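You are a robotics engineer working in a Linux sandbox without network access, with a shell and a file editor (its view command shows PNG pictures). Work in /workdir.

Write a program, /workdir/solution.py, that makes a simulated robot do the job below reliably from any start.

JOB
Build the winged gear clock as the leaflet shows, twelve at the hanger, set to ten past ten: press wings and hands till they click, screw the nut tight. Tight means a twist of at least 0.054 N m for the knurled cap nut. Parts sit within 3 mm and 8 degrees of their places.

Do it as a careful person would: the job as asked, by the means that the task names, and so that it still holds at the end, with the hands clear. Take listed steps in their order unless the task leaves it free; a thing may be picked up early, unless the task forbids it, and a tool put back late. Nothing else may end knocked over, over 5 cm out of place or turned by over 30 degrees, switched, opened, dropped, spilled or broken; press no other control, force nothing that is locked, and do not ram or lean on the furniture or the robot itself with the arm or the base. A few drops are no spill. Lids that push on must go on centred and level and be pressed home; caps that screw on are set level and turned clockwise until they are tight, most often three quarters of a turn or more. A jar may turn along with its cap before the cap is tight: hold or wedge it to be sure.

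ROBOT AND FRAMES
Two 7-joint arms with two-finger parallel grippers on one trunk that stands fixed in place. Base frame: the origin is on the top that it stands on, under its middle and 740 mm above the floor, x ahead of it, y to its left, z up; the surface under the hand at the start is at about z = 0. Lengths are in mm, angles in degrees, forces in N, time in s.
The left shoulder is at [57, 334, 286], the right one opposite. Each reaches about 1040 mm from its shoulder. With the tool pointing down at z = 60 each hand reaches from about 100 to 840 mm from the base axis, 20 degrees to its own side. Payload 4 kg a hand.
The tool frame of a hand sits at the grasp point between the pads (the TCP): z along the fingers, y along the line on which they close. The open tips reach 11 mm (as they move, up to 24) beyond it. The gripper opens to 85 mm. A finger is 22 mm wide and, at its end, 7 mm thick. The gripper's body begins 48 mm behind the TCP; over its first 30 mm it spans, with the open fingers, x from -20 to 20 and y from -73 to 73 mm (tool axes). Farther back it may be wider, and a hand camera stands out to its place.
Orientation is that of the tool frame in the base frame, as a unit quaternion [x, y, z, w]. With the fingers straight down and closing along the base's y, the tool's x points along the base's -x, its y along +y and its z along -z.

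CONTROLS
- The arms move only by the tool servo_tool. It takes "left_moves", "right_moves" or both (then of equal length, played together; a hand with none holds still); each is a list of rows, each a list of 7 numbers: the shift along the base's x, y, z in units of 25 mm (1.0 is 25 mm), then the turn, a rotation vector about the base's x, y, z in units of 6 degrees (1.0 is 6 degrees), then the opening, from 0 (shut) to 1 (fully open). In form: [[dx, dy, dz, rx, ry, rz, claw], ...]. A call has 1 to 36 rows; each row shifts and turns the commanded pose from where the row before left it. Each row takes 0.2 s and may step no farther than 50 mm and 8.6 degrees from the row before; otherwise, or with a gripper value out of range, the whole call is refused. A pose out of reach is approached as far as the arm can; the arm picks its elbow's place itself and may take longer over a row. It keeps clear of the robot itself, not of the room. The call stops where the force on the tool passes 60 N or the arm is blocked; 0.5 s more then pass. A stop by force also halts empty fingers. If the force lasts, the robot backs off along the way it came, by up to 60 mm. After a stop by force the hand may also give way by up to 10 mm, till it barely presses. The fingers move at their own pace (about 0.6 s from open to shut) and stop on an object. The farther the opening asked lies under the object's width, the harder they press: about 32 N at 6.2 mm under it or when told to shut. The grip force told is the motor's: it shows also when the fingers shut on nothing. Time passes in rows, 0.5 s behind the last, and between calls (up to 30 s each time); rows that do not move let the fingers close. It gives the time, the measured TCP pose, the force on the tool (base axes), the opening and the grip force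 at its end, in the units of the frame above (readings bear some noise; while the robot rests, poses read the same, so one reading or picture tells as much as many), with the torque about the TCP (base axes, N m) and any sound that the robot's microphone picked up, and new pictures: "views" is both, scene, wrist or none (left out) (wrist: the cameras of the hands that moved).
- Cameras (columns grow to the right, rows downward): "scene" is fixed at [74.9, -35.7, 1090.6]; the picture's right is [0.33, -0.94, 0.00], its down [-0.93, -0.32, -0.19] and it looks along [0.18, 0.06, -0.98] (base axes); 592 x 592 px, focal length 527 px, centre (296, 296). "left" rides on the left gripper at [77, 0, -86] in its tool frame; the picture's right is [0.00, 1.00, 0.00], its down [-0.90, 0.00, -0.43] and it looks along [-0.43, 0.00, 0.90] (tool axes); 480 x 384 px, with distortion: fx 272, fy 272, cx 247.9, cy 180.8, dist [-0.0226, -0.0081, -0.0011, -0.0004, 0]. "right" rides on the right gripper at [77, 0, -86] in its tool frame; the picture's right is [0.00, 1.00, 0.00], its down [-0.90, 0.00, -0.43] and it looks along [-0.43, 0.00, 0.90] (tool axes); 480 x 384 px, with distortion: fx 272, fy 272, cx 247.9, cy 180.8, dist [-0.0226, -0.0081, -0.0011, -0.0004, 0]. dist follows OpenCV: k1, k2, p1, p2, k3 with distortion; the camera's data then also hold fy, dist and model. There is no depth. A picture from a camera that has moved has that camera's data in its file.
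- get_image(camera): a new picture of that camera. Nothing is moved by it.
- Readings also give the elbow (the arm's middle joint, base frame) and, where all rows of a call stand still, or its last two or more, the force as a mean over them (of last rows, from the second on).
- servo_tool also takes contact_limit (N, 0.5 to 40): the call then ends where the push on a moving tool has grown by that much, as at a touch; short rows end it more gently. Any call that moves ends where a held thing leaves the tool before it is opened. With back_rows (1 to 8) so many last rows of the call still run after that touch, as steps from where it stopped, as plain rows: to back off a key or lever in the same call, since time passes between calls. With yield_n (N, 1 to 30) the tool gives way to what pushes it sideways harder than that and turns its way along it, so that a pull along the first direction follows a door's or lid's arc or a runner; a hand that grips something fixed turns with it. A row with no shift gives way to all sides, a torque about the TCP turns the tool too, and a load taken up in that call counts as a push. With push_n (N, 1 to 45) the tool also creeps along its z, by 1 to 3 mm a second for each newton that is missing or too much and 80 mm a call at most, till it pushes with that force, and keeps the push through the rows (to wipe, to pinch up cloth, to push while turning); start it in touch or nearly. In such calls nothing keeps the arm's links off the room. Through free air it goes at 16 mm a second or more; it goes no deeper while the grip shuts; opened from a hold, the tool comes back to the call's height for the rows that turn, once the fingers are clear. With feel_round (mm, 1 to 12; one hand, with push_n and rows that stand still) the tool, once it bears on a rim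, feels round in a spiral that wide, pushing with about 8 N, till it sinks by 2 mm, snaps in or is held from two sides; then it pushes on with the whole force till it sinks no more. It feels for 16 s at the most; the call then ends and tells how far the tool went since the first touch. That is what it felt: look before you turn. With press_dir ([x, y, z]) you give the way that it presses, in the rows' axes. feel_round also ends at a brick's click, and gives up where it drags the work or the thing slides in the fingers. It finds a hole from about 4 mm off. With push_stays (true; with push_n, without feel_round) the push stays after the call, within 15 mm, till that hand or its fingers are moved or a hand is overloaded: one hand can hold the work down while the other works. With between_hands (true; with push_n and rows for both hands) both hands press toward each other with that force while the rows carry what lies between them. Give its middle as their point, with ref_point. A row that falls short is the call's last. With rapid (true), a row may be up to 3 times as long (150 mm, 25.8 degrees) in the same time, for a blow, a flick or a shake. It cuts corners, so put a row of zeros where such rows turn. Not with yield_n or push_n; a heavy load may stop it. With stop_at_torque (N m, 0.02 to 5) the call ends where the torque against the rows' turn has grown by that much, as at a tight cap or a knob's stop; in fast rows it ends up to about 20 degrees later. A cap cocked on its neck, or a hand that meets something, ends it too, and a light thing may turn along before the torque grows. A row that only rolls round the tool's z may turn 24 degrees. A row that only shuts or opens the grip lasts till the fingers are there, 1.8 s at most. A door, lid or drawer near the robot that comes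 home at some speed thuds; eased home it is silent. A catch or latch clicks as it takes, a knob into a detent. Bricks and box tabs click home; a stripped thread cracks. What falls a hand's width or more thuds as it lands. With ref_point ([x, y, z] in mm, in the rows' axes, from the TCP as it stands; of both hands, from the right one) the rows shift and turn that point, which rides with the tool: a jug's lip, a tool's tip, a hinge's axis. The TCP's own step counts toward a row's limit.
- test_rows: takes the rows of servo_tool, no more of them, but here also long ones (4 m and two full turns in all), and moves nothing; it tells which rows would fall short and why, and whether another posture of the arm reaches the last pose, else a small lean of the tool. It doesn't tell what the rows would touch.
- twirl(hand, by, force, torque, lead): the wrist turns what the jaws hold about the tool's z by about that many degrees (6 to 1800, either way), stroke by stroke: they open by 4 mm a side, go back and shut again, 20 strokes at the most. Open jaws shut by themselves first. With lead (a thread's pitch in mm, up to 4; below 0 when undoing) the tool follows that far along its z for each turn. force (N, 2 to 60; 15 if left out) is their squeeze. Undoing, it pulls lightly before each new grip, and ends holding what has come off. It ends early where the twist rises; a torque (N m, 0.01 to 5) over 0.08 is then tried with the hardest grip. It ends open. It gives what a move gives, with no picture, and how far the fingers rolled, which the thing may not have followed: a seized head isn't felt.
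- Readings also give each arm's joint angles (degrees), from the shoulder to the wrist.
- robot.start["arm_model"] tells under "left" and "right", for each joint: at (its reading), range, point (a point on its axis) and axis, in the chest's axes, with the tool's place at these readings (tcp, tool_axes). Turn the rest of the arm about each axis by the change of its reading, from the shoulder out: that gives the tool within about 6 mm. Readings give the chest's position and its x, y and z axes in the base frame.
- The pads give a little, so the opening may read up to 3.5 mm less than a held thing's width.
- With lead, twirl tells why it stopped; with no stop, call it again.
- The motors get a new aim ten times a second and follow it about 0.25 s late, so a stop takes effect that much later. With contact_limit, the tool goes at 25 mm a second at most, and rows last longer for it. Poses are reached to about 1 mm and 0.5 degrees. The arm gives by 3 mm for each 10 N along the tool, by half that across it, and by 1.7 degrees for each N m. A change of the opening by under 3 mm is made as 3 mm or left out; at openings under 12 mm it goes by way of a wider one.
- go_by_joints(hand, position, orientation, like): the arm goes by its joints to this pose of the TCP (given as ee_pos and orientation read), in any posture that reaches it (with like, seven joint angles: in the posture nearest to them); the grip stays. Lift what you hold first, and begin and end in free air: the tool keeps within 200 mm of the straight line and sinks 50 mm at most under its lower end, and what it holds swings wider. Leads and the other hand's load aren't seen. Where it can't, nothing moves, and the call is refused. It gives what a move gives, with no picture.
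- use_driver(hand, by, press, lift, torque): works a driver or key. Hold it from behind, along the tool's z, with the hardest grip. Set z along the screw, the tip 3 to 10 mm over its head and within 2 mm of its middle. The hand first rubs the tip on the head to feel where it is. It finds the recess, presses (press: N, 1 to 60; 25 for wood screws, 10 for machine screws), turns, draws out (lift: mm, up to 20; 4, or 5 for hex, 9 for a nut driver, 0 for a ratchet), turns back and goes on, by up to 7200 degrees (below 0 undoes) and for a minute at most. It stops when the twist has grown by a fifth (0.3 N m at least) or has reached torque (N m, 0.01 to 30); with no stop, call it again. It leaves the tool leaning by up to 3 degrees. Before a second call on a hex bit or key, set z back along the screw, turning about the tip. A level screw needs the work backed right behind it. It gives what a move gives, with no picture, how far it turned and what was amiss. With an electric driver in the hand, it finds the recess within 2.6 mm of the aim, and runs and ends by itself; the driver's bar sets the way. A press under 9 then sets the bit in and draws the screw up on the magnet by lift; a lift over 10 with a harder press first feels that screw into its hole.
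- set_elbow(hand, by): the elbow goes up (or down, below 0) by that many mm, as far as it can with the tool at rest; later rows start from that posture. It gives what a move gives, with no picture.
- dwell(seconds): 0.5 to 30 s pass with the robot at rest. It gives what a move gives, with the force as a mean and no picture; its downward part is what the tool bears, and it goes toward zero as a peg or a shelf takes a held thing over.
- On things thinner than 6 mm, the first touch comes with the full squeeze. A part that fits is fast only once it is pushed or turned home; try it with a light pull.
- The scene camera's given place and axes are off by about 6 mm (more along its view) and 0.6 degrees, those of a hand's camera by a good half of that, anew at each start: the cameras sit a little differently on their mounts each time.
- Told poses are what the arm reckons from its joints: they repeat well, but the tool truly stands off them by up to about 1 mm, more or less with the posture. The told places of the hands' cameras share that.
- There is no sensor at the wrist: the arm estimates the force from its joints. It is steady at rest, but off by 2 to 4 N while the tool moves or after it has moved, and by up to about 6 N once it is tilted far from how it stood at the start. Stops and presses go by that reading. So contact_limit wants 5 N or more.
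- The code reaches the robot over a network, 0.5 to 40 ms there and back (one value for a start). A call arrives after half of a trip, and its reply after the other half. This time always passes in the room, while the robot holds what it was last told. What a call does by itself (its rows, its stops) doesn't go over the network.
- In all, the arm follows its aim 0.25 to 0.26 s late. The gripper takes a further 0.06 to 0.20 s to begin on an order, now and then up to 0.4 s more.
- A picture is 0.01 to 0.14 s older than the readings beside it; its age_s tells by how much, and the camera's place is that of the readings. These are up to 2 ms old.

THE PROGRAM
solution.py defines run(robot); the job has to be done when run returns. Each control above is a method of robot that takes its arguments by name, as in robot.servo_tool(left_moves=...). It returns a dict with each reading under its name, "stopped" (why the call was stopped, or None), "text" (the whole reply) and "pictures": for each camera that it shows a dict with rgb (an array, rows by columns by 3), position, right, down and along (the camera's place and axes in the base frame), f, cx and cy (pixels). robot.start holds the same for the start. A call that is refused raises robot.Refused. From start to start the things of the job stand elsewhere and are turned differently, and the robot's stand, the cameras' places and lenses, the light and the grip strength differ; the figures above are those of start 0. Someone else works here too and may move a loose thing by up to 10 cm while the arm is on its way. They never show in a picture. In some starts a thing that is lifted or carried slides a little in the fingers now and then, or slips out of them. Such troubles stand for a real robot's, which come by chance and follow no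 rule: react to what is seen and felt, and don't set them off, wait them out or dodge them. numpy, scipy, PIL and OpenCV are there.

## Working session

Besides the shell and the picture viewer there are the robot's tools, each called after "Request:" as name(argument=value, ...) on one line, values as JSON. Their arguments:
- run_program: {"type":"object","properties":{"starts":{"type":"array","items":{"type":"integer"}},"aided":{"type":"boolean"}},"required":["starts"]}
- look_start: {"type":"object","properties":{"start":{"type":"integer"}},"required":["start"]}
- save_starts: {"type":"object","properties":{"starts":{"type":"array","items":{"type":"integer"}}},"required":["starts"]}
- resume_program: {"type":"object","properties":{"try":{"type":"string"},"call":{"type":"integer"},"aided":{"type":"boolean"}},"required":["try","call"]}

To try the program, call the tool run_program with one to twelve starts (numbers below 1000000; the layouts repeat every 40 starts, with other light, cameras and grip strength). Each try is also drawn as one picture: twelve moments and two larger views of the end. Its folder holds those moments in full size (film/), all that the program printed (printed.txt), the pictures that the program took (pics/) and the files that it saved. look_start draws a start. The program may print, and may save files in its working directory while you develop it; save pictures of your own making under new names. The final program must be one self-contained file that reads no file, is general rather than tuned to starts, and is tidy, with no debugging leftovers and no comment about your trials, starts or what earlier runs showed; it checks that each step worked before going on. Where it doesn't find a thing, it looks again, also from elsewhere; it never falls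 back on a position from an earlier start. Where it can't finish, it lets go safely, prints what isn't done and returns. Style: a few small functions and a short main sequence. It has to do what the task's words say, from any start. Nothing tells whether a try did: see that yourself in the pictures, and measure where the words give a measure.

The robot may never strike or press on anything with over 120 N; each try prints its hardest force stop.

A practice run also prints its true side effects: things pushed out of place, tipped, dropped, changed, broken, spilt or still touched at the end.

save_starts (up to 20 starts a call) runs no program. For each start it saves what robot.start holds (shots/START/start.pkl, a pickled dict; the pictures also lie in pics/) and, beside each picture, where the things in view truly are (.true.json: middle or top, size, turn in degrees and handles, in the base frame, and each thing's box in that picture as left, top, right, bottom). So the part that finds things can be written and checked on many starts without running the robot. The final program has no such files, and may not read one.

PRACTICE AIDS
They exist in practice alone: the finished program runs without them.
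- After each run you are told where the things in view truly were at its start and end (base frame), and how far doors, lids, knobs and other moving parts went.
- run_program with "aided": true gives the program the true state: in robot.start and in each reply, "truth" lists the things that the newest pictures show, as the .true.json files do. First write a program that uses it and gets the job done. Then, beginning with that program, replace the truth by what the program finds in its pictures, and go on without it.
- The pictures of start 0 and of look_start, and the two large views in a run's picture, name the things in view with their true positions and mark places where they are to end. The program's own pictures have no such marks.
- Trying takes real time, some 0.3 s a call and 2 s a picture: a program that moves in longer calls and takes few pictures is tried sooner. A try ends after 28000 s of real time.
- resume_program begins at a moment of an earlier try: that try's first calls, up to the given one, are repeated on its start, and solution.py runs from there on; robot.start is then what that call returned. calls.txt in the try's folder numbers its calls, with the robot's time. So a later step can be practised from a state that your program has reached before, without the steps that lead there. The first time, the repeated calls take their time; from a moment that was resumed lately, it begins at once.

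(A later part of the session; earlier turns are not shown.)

```bash
cd /workdir; ls; ls src runs; cat src/a_base.py src/b_shapes.py
```

```text
ba.py
ba4.pkl
ba4L.pkl
baL.py
body.py
dev.py
fits.pkl
geo.pkl
geo.py
geo2.pkl
geo2.py
kin0.py
lib0.py
mech.py
mech2.py
o4.txt
pics
runs
sh1.py
shots
solution.py
src
start0
t1.py
t2.py
t3.py
t4.py
t5.py
t6.py
t7.py
t8.py
tab.py
tools.py
v
runs:
002_start1
004_start0
005_start4
006_start4
007_start7
008_start0
008_start17
008_start2
008_start5
009_start13
009_start18
009_start22
009_start26
009_start37
009_start38
010_start36
011_start35
012_start35

src:
a_base.py
b_shapes.py
c_vision.py
d_arm.py
"""Builds the winged gear clock with two arms and their hand cameras."""
import itertools

import cv2
import numpy as np
from scipy.spatial import ConvexHull
from scipy.spatial.transform import Rotation

# ---------------------------------------------------------------- frames (4 x 4 matrices; mm and degrees)

UP = np.array([0.0, 0.0, 1.0])


def frame(at=(0, 0, 0), turn=(0, 0, 0)):
    """Frames from origins and rotation vectors; either may be a stack."""
    at, turn = np.broadcast_arrays(np.asarray(at, float), np.asarray(turn, float))
    out = np.zeros(at.shape[:-1] + (4, 4))
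    out[..., :3, :3] = Rotation.from_rotvec(np.radians(turn).reshape(-1, 3)).as_matrix().reshape(at.shape + (3,))
    out[..., :3, 3], out[..., 3, 3] = at, 1
    return out


def spin(angle, axis=2):
    return frame(turn=np.multiply.outer(angle, np.eye(3)[axis]))


def moved(pose, by):
    """The pose shifted along the base's axes."""
    return frame(by) @ pose


def apply(pose, points):
    return np.asarray(points, float) @ np.swapaxes(pose[..., :3, :3], -1, -2) + pose[..., None, :3, 3]


def origin(pose):
    return pose[..., :3, 3]


def turn_of(pose):
    return Rotation.from_matrix(pose[..., :3, :3]).as_rotvec(degrees=True)


def yaw_of(pose):
    return np.degrees(np.arctan2(pose[..., 1, 0] - pose[..., 0, 1], pose[..., 0, 0] + pose[..., 1, 1]))


def tilt_of(pose):
    return np.degrees(np.arccos(np.clip(pose[..., 2, 2], -1, 1)))


def lean_of(pose):
    """The shortest turn that takes the base's z to the pose's z."""
    return turn_of(pose @ spin(-yaw_of(pose)))


def wrap(angle, period=360):
    return (angle + period / 2) % period - period / 2


def unit(v):
    return v / (length(v)[..., None] + 1e-9)


def length(v):
    return np.linalg.norm(v, axis=-1)


def polar(radius, angle):
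    angle = np.radians(angle)
    return np.stack([radius * np.cos(angle), radius * np.sin(angle)], -1)


inv = np.linalg.inv
DOWN = spin(180, 1)


# ---------------------------------------------------------------- shapes
# An edge sample is a row: point, tangent, the normals of its two faces, and how well it shows when both are seen.

def arc(radius, start=0, end=360, at=(0, 0), step=1.8):
    return at + polar(radius, np.linspace(start, end, int(np.radians(abs(end - start)) * radius / step) + 3))


def edge(path, height, facing=1, step=2.0, crease=0.5):
    """Samples of a top (facing 1) or bottom edge; the body lies to the left of the path."""
    rows, path = [], np.asarray(path, float)
    for a, b in zip(path, path[1:]):
        count, (dx, dy) = max(1, round(length(b - a) / step)), unit(b - a)
        rows += [[*(a + (b - a) * (k + 0.5) / count), height, dx, dy, 0, 0, 0, facing, dy, -dx, 0, crease]
                 for k in range(count)]
    return np.array(rows)


def mark(path, height, facing=1, step=2.0):
    """Samples of a line that shows whenever its face does."""
    return edge(path, height, facing, step) * np.r_[np.ones(9), np.zeros(4)]


def slab(path, bottom, top, step=2.0, crease=0.5):
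    return np.vstack([edge(path, top, 1, step, crease), edge(path, bottom, -1, step, crease)])


def flanks(radius, bottom, top, ribs=0.0):
    """Samples of the outline that an upright cylinder shows from any side."""
    return np.array([[*polar(radius, angle), z, *UP, *polar(1, angle - 12), 0, *polar(1, angle + 12), 0, ribs]
                     for angle in range(0, 360, 24) for z in np.arange(bottom + 1.5, top - 1, 2.5)])


def hub(radius, bottom, top):
    return np.vstack([edge(arc(radius), top, crease=0.7), flanks(radius, bottom, top)])


def mirrored(rows):
    return rows * np.r_[np.tile((-1, 1, 1), 4), 1]


def grid(half_x, half_y, step):
    return np.mgrid[-half_x:half_x + 0.1:step, -half_y:half_y + 0.1:step].reshape(2, -1).T


def raised(points, height):
    return np.c_[points, np.broadcast_to(height, len(points))]


def gear_edges(radius, teeth, spokes):
    corners = np.arange(4 * teeth + 1)
    rows = [slab(polar(radius - 2.4 * np.isin(corners % 4, (0, 3)), corners * 90 / teeth), 0, 3, 3), hub(7, 3, 12),
            mark(arc(2.3, step=1.2), 12), mark(arc(2.3, step=1.2), 0, -1)]
    for start, end in itertools.pairwise(np.linspace(0, 360, spokes + 1)):
        window = [polar(8, end - 10.5), *arc(radius - 5, end - 7.2, start + 7.2, step=3), polar(8, start + 10.5)]
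        rows.append(slab(window, 0, 3, 3))
    return np.vstack(rows)


def hand_edges(radius, bore, blade):
    side = slab(blade, 0, 1.8, crease=0)
    return np.vstack([side, mirrored(side), hub(radius, 0, 8), edge(arc(radius, 110, 430), 0, -1, crease=0.3),
                      mark(arc(bore), 8), mark(arc(bore), 0, -1)])


def wing_edges():
    trailing = [(4.8, -7), (10.3, -10), (15.3, -11.7), (19.3, -11.5), (23.8, -10), (28.3, -7.5), (32.8, -3.8),
                (37.3, 0.7), (41.8, 6.5), (45.3, 13), (48.3, 20), (52.3, 29), (57.3, 44)]
    leading = [(56.3, 46), (46.3, 41.3), (28.3, 33.5), (20.3, 30.3), (14.3, 27), (9.3, 22.5), (4.3, 16), (1.3, 9)]
    rib = [(6.5, 10), (13, 20), (17, 23.5), (22, 26), (30, 29.8), (52, 42)]
    feathers = [[(18, -8.6), (13, -2.3)], [(22.5, -7.7), (16.5, -0.7)], [(27, -5.2), (20.5, 1.4)], [(31.5, -1.7), (23.5, 5)],
                [(36, 3.2), (28, 8.3)], [(40, 8.4), (33, 11.2)], [(43.5, 14), (37.5, 16)], [(46.5, 20.6), (42, 21)]]
    return np.vstack([slab(trailing, 1, 2, crease=0), slab(leading, 2, 3, crease=0), mark(rib, 3.5), hub(7.6, 3, 12)]
                     + [mark(np.add(line, [0.8 * side, 1.1 * side]), 3, step=3) for line in feathers for side in (-1, 1)])


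def nut_edges():
    return np.vstack([edge(arc(8.8), 11.6, crease=0), mark(arc(7.6), 13), flanks(8.8, 0, 12, 0.6), edge(arc(8.8), 0, -1),
                      mark(arc(2.6, step=0.8), 0, -1)])


def ring_edges():
    return np.vstack([slab(arc(76, step=4), 0, 11, 5), slab(arc(58, 360, 0, step=4), 0, 11, 5)])


def plaque_edges():
    outline = [*arc(85.85, -90, -10.7, step=5), *arc(21.85, -90, 90, (96, 6), 4), *arc(85.85, 19, 83, step=5)]
    side = np.vstack([slab(outline, 2, 16.3, 5, 0), edge(arc(10, -40, 90, (0, 94), 3), 10, crease=0)])
    return np.vstack([side, mirrored(side), slab(arc(56.95, step=4), 20.6, 21, 5, 0)])


class Thing:
    """Something to be found: its edges, points on its top, and its pose once it has been seen."""

    def __init__(self, name, edges, top=None):
        self.name, self.edges, self.pose = name, edges, None
        self.points = edges[:, :3]
        self.top = self.points if top is None else top
        self.middle = (self.points.min(0) + self.points.max(0)) / 2
        self.size = length(self.points - self.middle).max()


class Part(Thing):
    """A part with its hub (width, height) and its seat on the plaque."""

    def __init__(self, name, edges, colour, hub, seat, symmetry=1):
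        super().__init__(name, edges)
        self.colour, self.seat, self.symmetry = colour, seat, symmetry
        self.width, self.height = hub
        self.corners = self.points[ConvexHull(self.points).vertices]
        self.corners = self.corners[::len(self.corners) // 50 + 1]


def make_board():
    outline = [(-100, -140), (100, -140), (100, 140), (-100, 140), (-100, -140)]
    return Thing("board", slab(outline, 0, 8, 10), raised(grid(100, 140, 2), 8))


def make_leaflet():
    """A card that leans back; the room kept free round it is wider than the card."""
    face = mark([(-210, 160), (-210, 0), (210, 0), (210, 160)], 0, step=8)
    stand = frame((0, -96, 0)) @ spin(70, 0)
    edges = np.c_[apply(stand, face[:, :3]), (face[:, 3:12].reshape(-1, 3) @ stand[:3, :3].T).reshape(-1, 9), face[:, 12]]
    room = grid(220, 100, 2)
    return Thing("leaflet", edges, raised(room, np.minimum(280, (102 - np.abs(room[:, 1])) * 3.1)))


def make_plaque(parts):
    plan = grid(118, 104, 1)
    wood = (length(plan) < 86) | (length(np.c_[np.maximum(np.abs(plan[:, 0]) - 96, 0), plan[:, 1] - 6]) < 22)
    heights = np.where(length(plan) < 56.5, 22.0, 18.0 * wood)
    for part in parts:
        heights[length(plan - origin(part.seat)[:2]) < 2.5] = part.seat[2, 3] + 11
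    for radius, height in (7, 39), (4, 47), (3, 64):
        heights[length(plan) <= radius] = height
    return Thing("plaque", plaque_edges(), raised(plan, heights)[heights > 0])


def make_gear(name, colour, radius, teeth, spokes, pin, height):
    return Part(name, gear_edges(radius, teeth, spokes), colour, (14, 12), frame((*polar(*pin), height)), spokes or teeth)


def make_parts():
    """The parts in the leaflet's order."""
    hour = hand_edges(9, 4.2, [(2, 9), (1.7, 28.5), (6, 32.3), (0, 46.5)])
    minute = hand_edges(7.5, 3.2, [(2.5, 7.5), (2.1, 58), (0, 67)])
    return [make_gear("steel gear", "grey", 16, 16, 4, (36, -90), 22),
            make_gear("copper gear", "red", 19, 18, 5, (34, 30), 22),
            make_gear("brass gear", "gold", 22, 22, 6, (32, 150), 22),
            Part("numeral ring", ring_edges(), None, (18, 11), frame((0, 0, 18))),
            Part("left wing", mirrored(wing_edges()), "grey", (16, 12), frame((-98, 6, 18))),
            Part("right wing", wing_edges(), "grey", (16, 12), frame((98, 6, 18))),
            make_gear("black gear", "dark", 13, 12, 0, (40, -50), 26),
            make_gear("verdigris gear", "green", 15, 14, 4, (36, 95), 26),
            Part("hour hand", hour, "dark", (18, 8), frame((0, 0, 39)) @ spin(55)),
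            Part("minute hand", minute, "dark", (15, 8), frame((0, 0, 47)) @ spin(-60)),
            Part("cap nut", nut_edges(), "gold", (18, 13), frame((0, 0, 60.5)), 12)]


class Relief:
    """How high the things stand over the table, by the millimetre."""

    def __init__(self, clouds):
        self.heights = np.zeros((900, 2000), np.float32)
        for cloud in clouds:
            np.maximum.at(self.heights, self.cells(cloud), np.float32(cloud[:, 2]))
        self.heights = cv2.dilate(self.heights, np.ones((3, 3)))

    @staticmethod
    def cells(points):
        return (points[..., 0] + 0.5).astype(int).clip(0, 899), (points[..., 1] + 1000.5).astype(int).clip(0, 1999)

    def gap(self, points):
        """How far each point is above what stands under it."""
        return points[..., 2] - self.heights[self.cells(points)]
```

```bash
cd /workdir; cat src/c_vision.py src/d_arm.py
```

```text
# ---------------------------------------------------------------- seeing

RANDOM = np.random.default_rng(0)
FLAT, FREE = np.array([1, 1, 0, 0, 0, 1]), np.ones(6)


def finger_drop(opening):
    """How far the finger tips reach beyond the tool's point."""
    return np.sqrt(57 ** 2 - (opening / 2 - 6) ** 2) - 32.9


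def gripper_boxes(opening):
    """The gripper as boxes (low corner, high corner) in the tool's frame."""
    y, z = opening / 2, finger_drop(opening)
    finger = np.array([[(-11, y, z - 9), (11, y + 7, z)], [(-11, y, z - 41), (11, y + 12.5, z - 9)],
                       [(-17, y, z - 55), (17, y + 34, z - 39)], [(-20, y, -60), (20, max(y + 34, 60), z - 55)]])
    return np.vstack([finger, np.sort(finger * [1, -1, 1], 1), [[(-22, -73, -78), (22, 73, -48)]]])


def ramp(values, low, high):
    return np.clip((values - low) / (high - low), 0, 1)


def colour_maps(rgb):
    """For each of the parts' colours, how much every pixel's neighbourhood has of it."""
    red, green, blue = cv2.split(cv2.GaussianBlur(np.log(rgb + np.float32(4)), (0, 0), 0.7))
    warm, leafy, light = red - blue, green - (red + blue) / 2, (red + green + blue) / 3
    shade = cv2.morphologyEx(light, cv2.MORPH_CLOSE, np.ones((55, 55))) - light
    neutral = ramp(np.abs(leafy), 0.16, 0.1)
    maps = {"green": ramp(leafy - 0.3 * warm, 0.18, 0.3), "red": ramp(0.25 * warm - leafy, 0.08, 0.15),
            "gold": ramp(leafy + 0.2 * warm, 0.14, 0.24) * ramp(leafy, 0.05, 0.12) * ramp(warm, 0.15, 0.35),
            "dark": neutral * ramp(warm, 0.45, 0.25) * ramp(shade, 0.2, 0.5),
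            "grey": neutral * ramp(warm, 0.35, 0.2) * ramp(shade, 0.9, 0.6)}
    return {name: cv2.dilate(share, np.ones((5, 5))) for name, share in maps.items()}


def edge_fields(rgb):
    """The direction of the edges (as cosine and sine of its double), at three degrees of blur."""
    light = cv2.GaussianBlur(np.sqrt(rgb + np.float32(12)), (0, 0), 0.6)
    light += 1.5 * cv2.GaussianBlur(light - light.mean(2, keepdims=True), (0, 0), 0.6)
    across, down = cv2.Scharr(light, -1, 1, 0) / 32, cv2.Scharr(light, -1, 0, 1) / 32
    field = np.dstack([(down ** 2 - across ** 2).sum(2), -2 * (across * down).sum(2)])
    field /= (cv2.dilate(length(field), np.ones((3, 3))) + 0.1)[..., None]
    return field, cv2.GaussianBlur(field, (0, 0), 1.3) * 1.6, cv2.GaussianBlur(field, (0, 0), 3.5) * 3.5


class View:
    """A picture of a hand's camera, without its distortion."""

    def __init__(self, picture, arm):
        self.arm, self.tool = arm, arm.pose
        self.told = frame(picture["position"])
        self.told[:3, :3] = np.transpose([picture["right"], picture["down"], picture["along"]])
        self.lens = np.array([[picture["f"], 0, picture["cx"] - 0.5], [0, picture["fy"], picture["cy"] - 0.5], [0, 0, 1]])
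        size = picture["rgb"].shape[1::-1]
        maps = cv2.initUndistortRectifyMap(self.lens, np.array(picture["dist"]), None, self.lens, size, cv2.CV_32FC1)
        self.rgb = cv2.remap(picture["rgb"], *maps, cv2.INTER_CUBIC, borderMode=cv2.BORDER_REPLICATE)
        self.fields, self.colours = edge_fields(self.rgb), colour_maps(self.rgb)
        self.clear = np.zeros(size[::-1], np.float32)
        self.clear[3:-3, 3:-3] = 1
        for box in gripper_boxes(arm.width):
            self.hide(apply(self.tool, list(itertools.product(*box.T))))

    @property
    def pose(self):
        return self.told @ self.arm.mount

    def pixels(self, points):
        rays = apply(inv(self.pose), points) @ self.lens.T
        return np.float32(rays[..., :2] / np.maximum(rays[..., 2:], 5))

    def shows(self, point):
        return cv2.remap(self.clear, self.pixels([[point]]), None, cv2.INTER_NEAREST).item() > 0

    def hide(self, points):
        hull = cv2.convexHull(self.pixels(points)).round().astype(np.int32)
        cv2.fillConvexPoly(self.clear, hull, 0)
        cv2.polylines(self.clear, [hull], True, 0, 3)

    def spots(self, colour, height=12):
        """Where edges of that colour run in all directions, as rows of a point at the height and a strength."""
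        field = self.fields[0] * (self.colours[colour] * cv2.erode(self.clear, np.ones((9, 9))))[..., None]
        busy = cv2.GaussianBlur(length(field), (0, 0), 5) - length(cv2.GaussianBlur(field, (0, 0), 5))
        rows, columns = np.nonzero((busy == cv2.dilate(busy, np.ones((15, 15)))) & (busy > 0.04))
        rays = np.c_[columns, rows, np.ones(len(rows))] @ (self.pose[:3, :3] @ inv(self.lens)).T
        return np.c_[origin(self.pose) + rays * (height - self.pose[2, 3]) / rays[:, 2:], busy[rows, columns]]

    def agreement(self, edges, poses, blur, colour):
        """For each pose (in the camera's frame): the summed match of the edges in sight, and how many those are."""
        edges = np.float32(edges)
        lens = np.float32(self.lens @ poses[:, :3]).transpose(1, 0, 2)
        x, y, z = lens[..., :3] @ edges[:, :3].T + lens[..., 3:]
        dx, dy, dz = lens[..., :3] @ edges[:, 3:6].T
        x, y = x / np.maximum(z, 5), y / np.maximum(z, 5)
        dx, dy = dx - x * dz, dy - y * dz
        eye = np.float32(-origin(poses)[:, None] @ poses[:, :3, :3])[:, 0]
        first, second = (eye @ n.T > (n * edges[:, :3]).sum(1) for n in (edges[:, 6:9], edges[:, 9:12]))
        weight = ((first ^ second) + (first & second) * edges[:, 12]) * cv2.remap(self.clear, x, y, cv2.INTER_NEAREST)
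        field = cv2.remap(self.fields[blur], x, y, cv2.INTER_LINEAR)
        along = (field[..., 0] * (dx * dx - dy * dy) + field[..., 1] * 2 * dx * dy) / (dx * dx + dy * dy + 1)
        if colour:
            along *= cv2.remap(self.colours[colour], x, y, cv2.INTER_NEAREST)
        return (along * weight).sum(1), weight.sum(1)


def match(edges, poses, views, blur=0, colour=None, mounts=np.eye(4)):
    """How well each pose lays the edges on those of the pictures: about 0 by chance, 1 at best."""
    local = [inv(view.pose @ mounts) @ poses for view in views]
    scores = []
    for some in np.array_split(np.arange(len(poses)), len(poses) * len(edges) // 60000 + 1):
        sums = sum(np.array(view.agreement(edges, seen[some], blur, colour)) for view, seen in zip(views, local))
        scores.append(sums[0] / (sums[1] + 0.15 * len(edges)))
    return np.concatenate(scores)


def climb(score, spread, rounds=16, count=96):
    """The numbers near zero with the best score, by a cloud of trials that follows the best of them."""
    mean, cover = np.zeros(len(spread)), np.diag(np.square(spread) + 1e-12)
    for _ in range(rounds):
        trials = mean + RANDOM.normal(size=(count, len(mean))) @ np.linalg.cholesky(cover).T
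        best = trials[np.argsort(-score(trials))[:count // 6]]
        cover = 0.5 * cover + 0.5 * (best - mean).T @ (best - mean) / len(best)
        mean = best.mean(0)
    return mean


def nudged(thing, poses, steps):
    """The poses shifted, and turned about the thing's middle, by steps in mm at its rim."""
    middle = apply(poses, [thing.middle])[..., 0, :]
    return frame(middle + steps[..., :3], steps[..., 3:] * 57 / thing.size) @ moved(poses, -middle)


def search(thing, views, seeds, spread, blur=1, colour=None, doubt=lambda poses: 0):
    """The best pose that grows from the seeds, and its score; doubt takes points off for unlikely poses."""
    def score(poses, blur=0, stride=1):
        return match(thing.edges[::stride], poses, views, blur, colour) - doubt(poses)

    poses = seeds[np.argsort(-score(seeds, blur, 3))]
    for keep, share, most in (160, 1, 2), (100, 0.8, 2), (60, 0.6, 1), (30, 0.5, 1), (12, 0.35, 0), (6, 0.25, 0):
        steps = RANDOM.normal(size=(len(poses[:keep]), 40, 6)) * spread * share
        steps[:, 0] = 0
        trials = nudged(thing, poses[:keep, None], steps)
        scores = score(trials.reshape(-1, 4, 4), min(blur, most)).reshape(-1, 40)
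        poses = trials[np.arange(len(scores)), scores.argmax(1)][np.argsort(-scores.max(1))]
    poses = np.array([nudged(thing, pose, climb(lambda steps: score(nudged(thing, pose, steps)), spread * 0.25))
                      for pose in poses[:3]])
    scores = score(poses)
    return poses[scores.argmax()], scores.max()


def strewn(low, high, count):
    """Level poses spread evenly between two corners (x, y, z, yaw)."""
    values = RANDOM.uniform(low, high, (count, 4))
    return frame(values[:, :3], values[:, 3:] * UP)


def resting_poses(part, spot, relief, scatter, count=16000):
    """Ways in which a part may lie about the spot: flat, leaning off an edge, on its side or upside down."""
    on_side = 0.2 * ("hand" in part.name or "cap" in part.name)
    kind = RANDOM.choice(4, count, p=(0.55 - on_side, 0.35, on_side, 0.1))
    tilt = np.choose(kind, (0, RANDOM.uniform(3, 40, count), 90, RANDOM.uniform(130, 200, count).clip(0, 180)))
    yaw, way = RANDOM.uniform(0, 360, (2, count))
    poses = spin(yaw) @ spin(tilt, 1) @ spin(np.where(kind == 2, way // 180 * 180, way))
    anchor = part.middle * np.c_[RANDOM.uniform(-0.6, 1.6, (count, 1)).clip(0).repeat(2, 1), np.ones(count)]
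    poses = moved(poses, spot + RANDOM.normal(size=(count, 3)) * scatter - apply(poses, anchor[:, None])[:, 0])
    return moved(poses, -relief.gap(apply(poses, part.corners)).min(1)[:, None] * UP)


def unrest(part, poses, relief):
    """Points off for a part that would float, sink into what it lies on, or lie on its head."""
    gaps = relief.gap(apply(poses, part.corners))
    floating, sunk = gaps.min(1).clip(0), -np.partition(gaps, 3, axis=1)[:, 3].clip(None, 0)
    return 0.06 * ramp(floating, 1, 8) + 0.12 * ramp(sunk, 1, 7) + 0.05 * (poses[:, 2, 2] < -0.3)


def calibrate(arm, plaque, views):
    """Finds how the camera sits on the hand, from the plaque as it shows from several sides."""
    def poses(steps):
        return plaque.pose @ frame(steps[..., :3] * [1, 1, 0], steps[..., :3] * [0, 0, 0.6])

    def mounts(steps):
        return frame(steps[..., 3:6] + 200 * UP, steps[..., 6:] * 0.2) @ frame(-200 * UP)

    for blur, spread in (2, 3), (1, 1.5), (0, 1):
        steps = climb(lambda steps: match(plaque.edges, poses(steps), views, blur, mounts=mounts(steps))
                      - 0.03 * length(turn_of(arm.mount @ mounts(steps))) ** 2, [spread] * 9, 40, 144)
        plaque.pose, arm.mount = poses(steps), arm.mount @ mounts(steps)


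# ---------------------------------------------------------------- arms

UPPER_ARM, FOREARM, HAND, JAWS = 420.8, 314.4, 309.5, 85.0
CAMERA = frame((77, 0, -86), (0, -25.5, 0)) @ spin(90)


class Arm:
    """One arm, kept in the posture with the elbow up, so that it stays off the walls."""

    def __init__(self, robot, side):
        self.robot, self.side = robot, side
        self.sign = 1 if side == "left" else -1
        self.shoulder = np.add(robot.start["chest position"], robot.start["arm_model"][side]["point"][0]) + 128.3 * UP
        self.mount = np.eye(4)
        self.opening = JAWS
        self.read(robot.start)
        self.aim = self.pose

    def read(self, reply):
        self.pose = frame(reply[self.side + "_ee_pos"],
                          Rotation.from_quat(reply[self.side + "_orientation"]).as_rotvec(degrees=True))
        self.width = reply[self.side + "_gripper_width"]
        self.force = np.array(reply[self.side + "_ft_force"])
        self.joints = np.array(reply[self.side + "_joint angles"])
        return reply

    def posture(self, pose):
        """The joint angles, near enough, that bring the tool to the pose, and the wrist's distance."""
        wrist = origin(pose) - HAND * pose[..., :3, 2] - self.shoulder
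        span, bearing = length(wrist), np.degrees(np.arctan2(wrist[..., 1], wrist[..., 0]))

        def corner(a, b, c):
            return np.degrees(np.arccos(np.clip((a * a + b * b - c * c) / (2 * a * b), -1, 1)))

        lift = np.degrees(np.arccos(wrist[..., 2] / span)) - corner(UPPER_ARM, span, FOREARM)
        elbow = 180 - corner(UPPER_ARM, FOREARM, span)
        local = spin(-bearing) @ pose
        bend = np.degrees(np.arctan2(local[..., 0, 2], local[..., 2, 2])) % 360 - lift - elbow
        roll = 180 - yaw_of(local @ DOWN) % 360
        return np.stack([-self.sign * bearing, lift, 0 * lift, elbow, 0 * lift, bend, self.sign * roll], -1), span

    def strain(self, pose):
        """How awkward the pose is for the arm; infinite where it is out of reach."""
        joints, span = self.posture(pose)
        bearing = np.radians(-self.sign * joints[..., 0])
        aside = np.degrees(np.abs(pose[..., 1, 2] * np.cos(bearing) - pose[..., 0, 2] * np.sin(bearing)))
        bend, roll = np.abs(joints[..., 5]), np.abs(joints[..., 6]) + aside * 30 / (np.abs(joints[..., 5]) + 20)
        fine = (span > 254) & (span < 722) & (bend < 110) & (roll < 155) & (np.abs(joints[..., 0]) < 115)
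        return np.where(fine, (roll / 155) ** 4 + (aside / 30) ** 2 + np.exp((254 - span) / 15)
                        + np.exp((span - 722) / 25), np.inf)

    def rows(self, poses):
        """Rows that lead from the present aim through the poses."""
        rows, last = [], self.aim
        for pose in poses:
            shift, turn = origin(pose) - origin(last), turn_of(pose @ inv(last))
            count = int(max(length(shift) / 45, length(turn) / 8.4)) + 1
            rows += [np.r_[shift / count / 25, turn / count / 6, self.opening / JAWS].tolist()] * count
            last = pose
        return rows

    def move(self, *poses, opening=None, **options):
        self.opening = self.opening if opening is None else float(np.clip(opening, 0, JAWS))
        rows = self.rows(poses or [self.aim])
        self.aim = poses[-1] if poses else self.aim
        for first in range(0, len(rows), 36):
            reply = self.read(self.robot.servo_tool(**{self.side + "_moves": rows[first:first + 36]}, **options))
            if reply["stopped"]:
                self.aim = self.pose
                break
        return reply

    def swing(self, goal):
        """Goes by the joints to the goal, in the elbow-up posture."""
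        self.read(self.robot.go_by_joints(hand=self.side, position=origin(goal).tolist(),
                                          orientation=Rotation.from_matrix(goal[:3, :3]).as_quat().tolist(),
                                          like=self.posture(goal)[0].tolist()))
        self.aim = self.pose

    def route(self, start, goal):
        """Poses on the straight way to the goal, bent round the shoulder, that unwind the wrist evenly."""
        ends = start, goal
        rolls = [self.sign * self.posture(pose)[0][6] for pose in ends]
        leans = [lean_of(pose @ DOWN) for pose in ends]
        count = int(length(origin(goal) - origin(start)) / 230) + 1
        poses = []
        for share in np.arange(1, count) / count:
            def between(a, b):
                return a + share * (b - a)

            pose = frame(between(*map(origin, ends)), between(*leans))
            wrist = origin(pose) + HAND * pose[:3, 2] - self.shoulder
            out = np.sqrt(max(0, 258 ** 2 - wrist[2] ** 2)) - length(wrist[:2])
            pose = moved(pose, unit(wrist * [1, 1, 0]) * max(0, out))
            poses.append(pose @ spin(np.degrees(np.arctan2(wrist[1], wrist[0])) + 180 - between(*rolls)) @ DOWN)
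        return poses + [goal]

    def travel(self, goal, height):
        """Up to the height, across, and down to the goal."""
        start, over = (moved(pose, UP * max(0, height - pose[2, 3])) for pose in (self.aim, goal))
        if self.aim[2, 3] < height - 5:
            self.move(start)
        for pose in self.route(start, over):
            self.swing(pose)
        if goal[2, 3] < height:
            self.move(goal)

    def outward(self, bearing, reach, height):
        """The pose with the fingers down and the wrist unwound, at a bearing from the shoulder."""
        return frame(np.r_[self.shoulder[:2] + polar(reach, bearing), height]) @ spin(bearing + 180) @ DOWN
```

```bash
cd /workdir; cat dev.py; echo -------; cat body.py; echo -------; cat t8.py; echo ------; cat t7.py; echo -----; cat t4.py
```

```text
import pickle,glob,time,sys,types
for f in ('a_base','b_shapes','c_vision'): exec(open(f'/workdir/src/{f}.py').read())
from tools import sheet
np.set_printoptions(precision=2,suppress=True,linewidth=170)
RUNS=sorted(glob.glob('/workdir/runs/00[789]*'))
def load(run):
    log=pickle.load(open(run+'/log.pkl','rb'))
    arms={s:types.SimpleNamespace(mount=np.eye(4),side=s) for s in ('left','right')}
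    try:
        for s,m in pickle.load(open(run+'/mounts.pkl','rb')).items(): arms[s].mount=m
    except FileNotFoundError: pass
    T={}
    for l in log:
        A=arms[l['side']]; A.pose=l['pose']; A.width=l['width']
        l['view']=View(l['pic'],A); T.update({t['name']:t for t in l['truth']}); l['T']=dict(T)
    return log,arms
def tplaque(T): t=T['clock plaque']; return frame(t['centre'])@spin(t['yaw'])@frame([0,-9,-32])
def draw(view,edges,pose,z=2,box=None,col=(0,0,255)):
    P=apply(pose,edges[:,:3]); eye=origin(inv(pose)@view.pose)
    a,b=[((eye-edges[:,:3])*n).sum(1)>0 for n in (edges[:,6:9],edges[:,9:12])]
    w=(a^b)+(a&b)*edges[:,12]
    uv=view.pixels(P); im=view.rgb[:,:,::-1].copy(); im=np.uint8(255*(im/255)**.75); im[view.clear==0]=im[view.clear==0]*[1,1,0.6]+[30,0,0]
    o=np.zeros(2) if box is None else uv.mean(0)-box
    sz=(480*z,384*z) if box is None else (int(2*box*z),)*2
    im=cv2.warpAffine(im,np.array([[z,0,-o[0]*z],[0,z,-o[1]*z]]),sz,flags=cv2.INTER_CUBIC)
    for p,k in zip((uv-o)*z,w):
        if k>0 and abs(p).max()<3000: cv2.circle(im,(int(p[0]*16),int(p[1]*16)),14,col if k==1 else (0,255,0),-1,cv2.LINE_AA,4)
    return im
NAME={'brass gear':'large brass gear','black gear':'small black gear','cap nut':'knurled cap nut'}
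OFF={'left wing':(26.3,-16),'right wing':(-26.3,-16),'hour hand':(0,-18.5),'minute hand':(0,-29.5)}
def perr(p,P,T):
    t=T[NAME.get(p.name,p.name)]; o=OFF.get(p.name,(0,0))
    return apply(P,[[-o[0],-o[1],p.height/2]])[0]-t['centre'],tilt_of(P)-t['tilt'],wrap(yaw_of(P)-t['yaw'],360/p.symmetry)*(t['tilt']<60 and 'cap' not in p.name)
def flat(t): return frame([*t['centre'][:2],0])@spin(t['yaw'])
-------

import pickle
def run(robot):
    arms=[Arm(robot,'left'),Arm(robot,'right')]
    L,R=arms
    T={t['name']:t for t in robot.start['truth']}
    log=[]
    def I(v): return np.round(v).astype(int).tolist()
    def go(A,name,goal,h):
        try: A.travel(goal,h)
        except robot.Refused as e: print('REFUSED',name,A.side,I(origin(goal)),I(A.posture(goal)[0]),e); return
        q=A.posture(goal)[0]
        if abs(A.joints-q).max()>20 or length(origin(A.pose)-origin(goal))>1.5: print(name,A.side,I(origin(goal)),'err',np.round(origin(A.pose)-origin(goal),1),'q',I(q),'dq',I(A.joints-q))
    def shot(A,name):
        r=robot.get_image(camera=A.side)
        log.append(dict(name=name,side=A.side,pic=r['pictures'][A.side],pose=A.pose,joints=A.joints,width=A.width,truth=r['truth']))
        T.update({t['name']:t for t in r['truth']})
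    park={L:L.outward(0,330,430),R:R.outward(-70,300,400)}
    at={}
    def use(A):
        B=L if A is R else R
        if length(origin(B.aim)-origin(park[B]))>5: go(B,'park',park[B],200)
    def view(name,target,dist,pitches,avoid=None,side=None):
        best=(np.inf,)
        for A in arms:
            if side and A.side!=side: continue
            for yaw in range(0,360,15):
                for pitch in pitches:
                    P=spin(yaw)@spin(pitch,1)@DOWN
                    C=P@CAMERA
                    P=moved(P,target-dist*C[:3,2]-origin(C))
                    c=A.strain(P)+abs(pitch-pitches[0])/15+length(origin(P)-A.shoulder)/300+(A.side!=at.get('side'))*.5+abs(wrap(yaw-yaw_of(A.aim@DOWN)))/200
                    if origin(P@CAMERA)[0]>500: c+=3
                    if avoid is not None and C[:3,2]@avoid>np.cos(np.radians(28)): c+=20
                    if c<best[0]: best=(c,A,P)
        if best[0]==np.inf: print('no view',name); return None
        _,A,P=best; use(A); at['side']=A.side
        go(A,name,P,80 if name in at.get('last','') else 110); at['last']=name; shot(A,name)
        return (P@CAMERA)[:3,2]
    for A in arms:
        A.move(moved(A.aim,[min(0,380-A.aim[0,3]),0,400-A.aim[2,3]]))
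    for A in (R,L):
        A.swing(park[A])
    for A,ys in ((L,(330,40)),(R,(-560,-260))):
        use(A)
        for k,y in enumerate(ys):
            for x,yaw in [(310,180),(440,180)][::1 if k==0 else -1]:
                P=frame([x,y,260])@spin(yaw)@spin(0 if x<400 else 12,1)@DOWN
                go(A,'survey',P,250); shot(A,'survey')
    t=T['clock plaque']; c=np.array(t['centre'])+spin(t['yaw'])[:3,:3]@[0,-9.5,-10]
    for A in (R,L):
        use(A)
        for roll,pitch,d in ((-130,0,210),(-45,0,260),(45,12,200),(130,0,210)):
            best=(np.inf,)
            b=np.degrees(np.arctan2(*(c-A.shoulder)[1::-1]))
            for out in (0,10,-10,20,-20,30):
                P=spin(b)@spin(out,1)@spin(180-roll)@spin(pitch,1)@DOWN; C=P@CAMERA
                P=moved(P,c-d*C[:3,2]-origin(C)); k=A.strain(P)+abs(out)/10
                if k<best[0]: best=(k,P)
            if best[0]<np.inf: go(A,'plaque',best[1],110); shot(A,'plaque')
        at['side']=A.side
    for n in ['numeral ring','left wing','right wing','copper gear','small black gear','verdigris gear','hour hand','large brass gear','steel gear','knurled cap nut','minute hand']:
        if n not in T: print('missing',n); continue
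        d=250 if 'ring' in n else 175
        v=view(n,np.array(T[n]['centre']),d,(0,12,-12,24,-24))
        view(n,np.array(T[n]['centre']),d,(0,12,-12,24,-24),avoid=v,side=at['side'])
    pickle.dump(log,open('log.pkl','wb'))
-------
from dev import *
parts=make_parts(); PL=make_plaque(parts); B=make_board(); LF=make_leaflet(); RING=parts[3]
small=[p for p in parts if p.colour]
for run in RUNS:
    log,arms=load(run); L=[l for l in log if l['name']=='survey']; V=[l['view'] for l in L]; T=L[-1]['T']; t0=time.time()
    PL.pose=tplaque(T); LF.pose=flat(T['clock leaflet']); RING.pose=frame(T['numeral ring']['centre'])@frame((0,0,-5.5))
    relief=Relief([apply(flat(T[b]),B.top) for b in ('gear board','ring board')]+[apply(PL.pose,PL.top)])
    taken=Relief([apply(t.pose,t.top) for t in (PL,LF)])
    spots={}
    for c in ('grey','red','gold','dark','green'):
        S=np.vstack([v.spots(c) for v in V]); S=S[(S[:,0]>100)&(S[:,0]<560)&(abs(S[:,1])<740)]
        S=S[(taken.gap(S[:,:3])>0)&(abs(length(S[:,:2]-origin(RING.pose)[:2])-67)>13)]; S=S[np.argsort(-S[:,3])]; K=[]
        for s in S:
            if all(length(s[:2]-k[:2])>16 for k in K): K.append(s)
        spots[c]=K
    o=''
    for p in small:
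        c=np.array(T[NAME.get(p.name,p.name)]['centre']); K=spots[p.colour][:10]
        R=[search(p,[v for v in V if v.shows(s[:3])],resting_poses(p,s[:3],relief,4,8000),FREE*2,1,p.colour,lambda P:unrest(p,P,relief)) for s in K]
        ok=[length(perr(p,P,T)[0][:2])<15 for P,s in R]
        sp=[i for i,s in enumerate(K) if length(s[:2]-c[:2])<p.size+3]
        good=max([s for (P,s),k in zip(R,ok) if k],default=0); bad=max([s for (P,s),k in zip(R,ok) if not k],default=0)
        o+=' %s %s/%d %02d:%02d%s|'%(p.name[:3],sp[0] if sp else '-',len(spots[p.colour]),good*100,bad*100,'!' if bad>=good else '')
    print(run[-2:],o,round(time.time()-t0))
------
from dev import *
parts=make_parts(); PL=make_plaque(parts); B=make_board(); LF=make_leaflet(); RING=parts[3]
for run in RUNS:
    log,arms=load(run); L=[l for l in log if l['name']=='survey']; V=[l['view'] for l in L]; T=L[-1]['T']
    if len(sys.argv)>1:
        for A in arms.values(): A.mount=np.eye(4)
    def e(P,t,per=360): return '%4.1f %5.1f'%(length((origin(P)-origin(t))[:2]),wrap(yaw_of(P)-yaw_of(t),per))
    t0=time.time()
    P,s=search(PL,V,strewn((100,-420,0,0),(500,320,0,360),30000),FLAT*4,2)
    P,s=search(PL,V,P@spin(np.arange(0,360,4.)),FLAT*3,2); o='plq %.2f %s'%(s,e(P,tplaque(T)))
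    for v in V: v.hide(apply(P,PL.points))
    P,s=search(RING,V,strewn((100,-700,0,0),(520,700,10,0),30000),FLAT*3+1,2); o+=' | ring %.2f %s'%(s,perr(RING,P,T)[0].round(1))
    seeds=strewn((200,-700,0,60),(450,600,0,120),60000)
    for k in (0,1):
        P,s=search(B,V,seeds,FLAT*4,2); seeds=seeds[length(origin(seeds)-origin(P))>250]
        t=min((flat(T[b]) for b in ('gear board','ring board')),key=lambda t:length(origin(t)-origin(P))); o+=' | brd %.2f %s'%(s,e(P,t,180))
    P,s=search(LF,V,strewn((500,-450,0,-110),(720,350,0,-70),40000),FLAT*4,2); o+=' | leaf %.2f %s'%(s,e(P,flat(T['clock leaflet'])))
    print(run[-7:],o,round(time.time()-t0,1))
-----
from dev import *
allp=make_parts(); parts=[p for p in allp if p.colour]; B=make_board()
out={}; S={}; C={}
for run in RUNS:
    log,arms=load(run); T=log[-1]['T']
    relief=Relief([apply(flat(T[b]),B.top) for b in ('gear board','ring board')])
    for p in parts:
        n=NAME.get(p.name,p.name); L=[l for l in log if l['name']==n]
        if len(L)<2: continue
        T=L[-1]['T']; V=[l['view'] for l in L]; c=np.array(T[n]['centre'])
        def f(q): return search(q,V,resting_poses(q,apply(P0,[p.middle])[0],relief,4),FREE*1.5,1,q.colour,lambda P:unrest(q,P,relief))
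        P0=moved(frame(c),-p.middle+RANDOM.normal(size=3)*3)
        P,sc=f(p); e=perr(p,P,T); out[run,p.name]=P
        wrong=[(f(q)[1],q.name) for q in parts if q is not p and q.colour==p.colour]
        S.setdefault(p.name,[]).append([sc,length(e[0]),abs(e[1]),abs(e[2])])
        if length(e[0])>3 or abs(e[1])>6: print(run,p.name,sc,e)
        for w,qn in wrong: C.setdefault(p.name,[]).append((round(float(w-sc),2),round(float(w),2),qn[:6]))
for k,v in S.items(): v=np.array(v); print(k,'score',v[:,0].min().round(2),v[:,0].mean().round(2),'max err',v[:,1:].max(0),'rivals',sorted(C.get(k,[]))[::-1][:3])
pickle.dump(out,open('fits.pkl','wb'))
```

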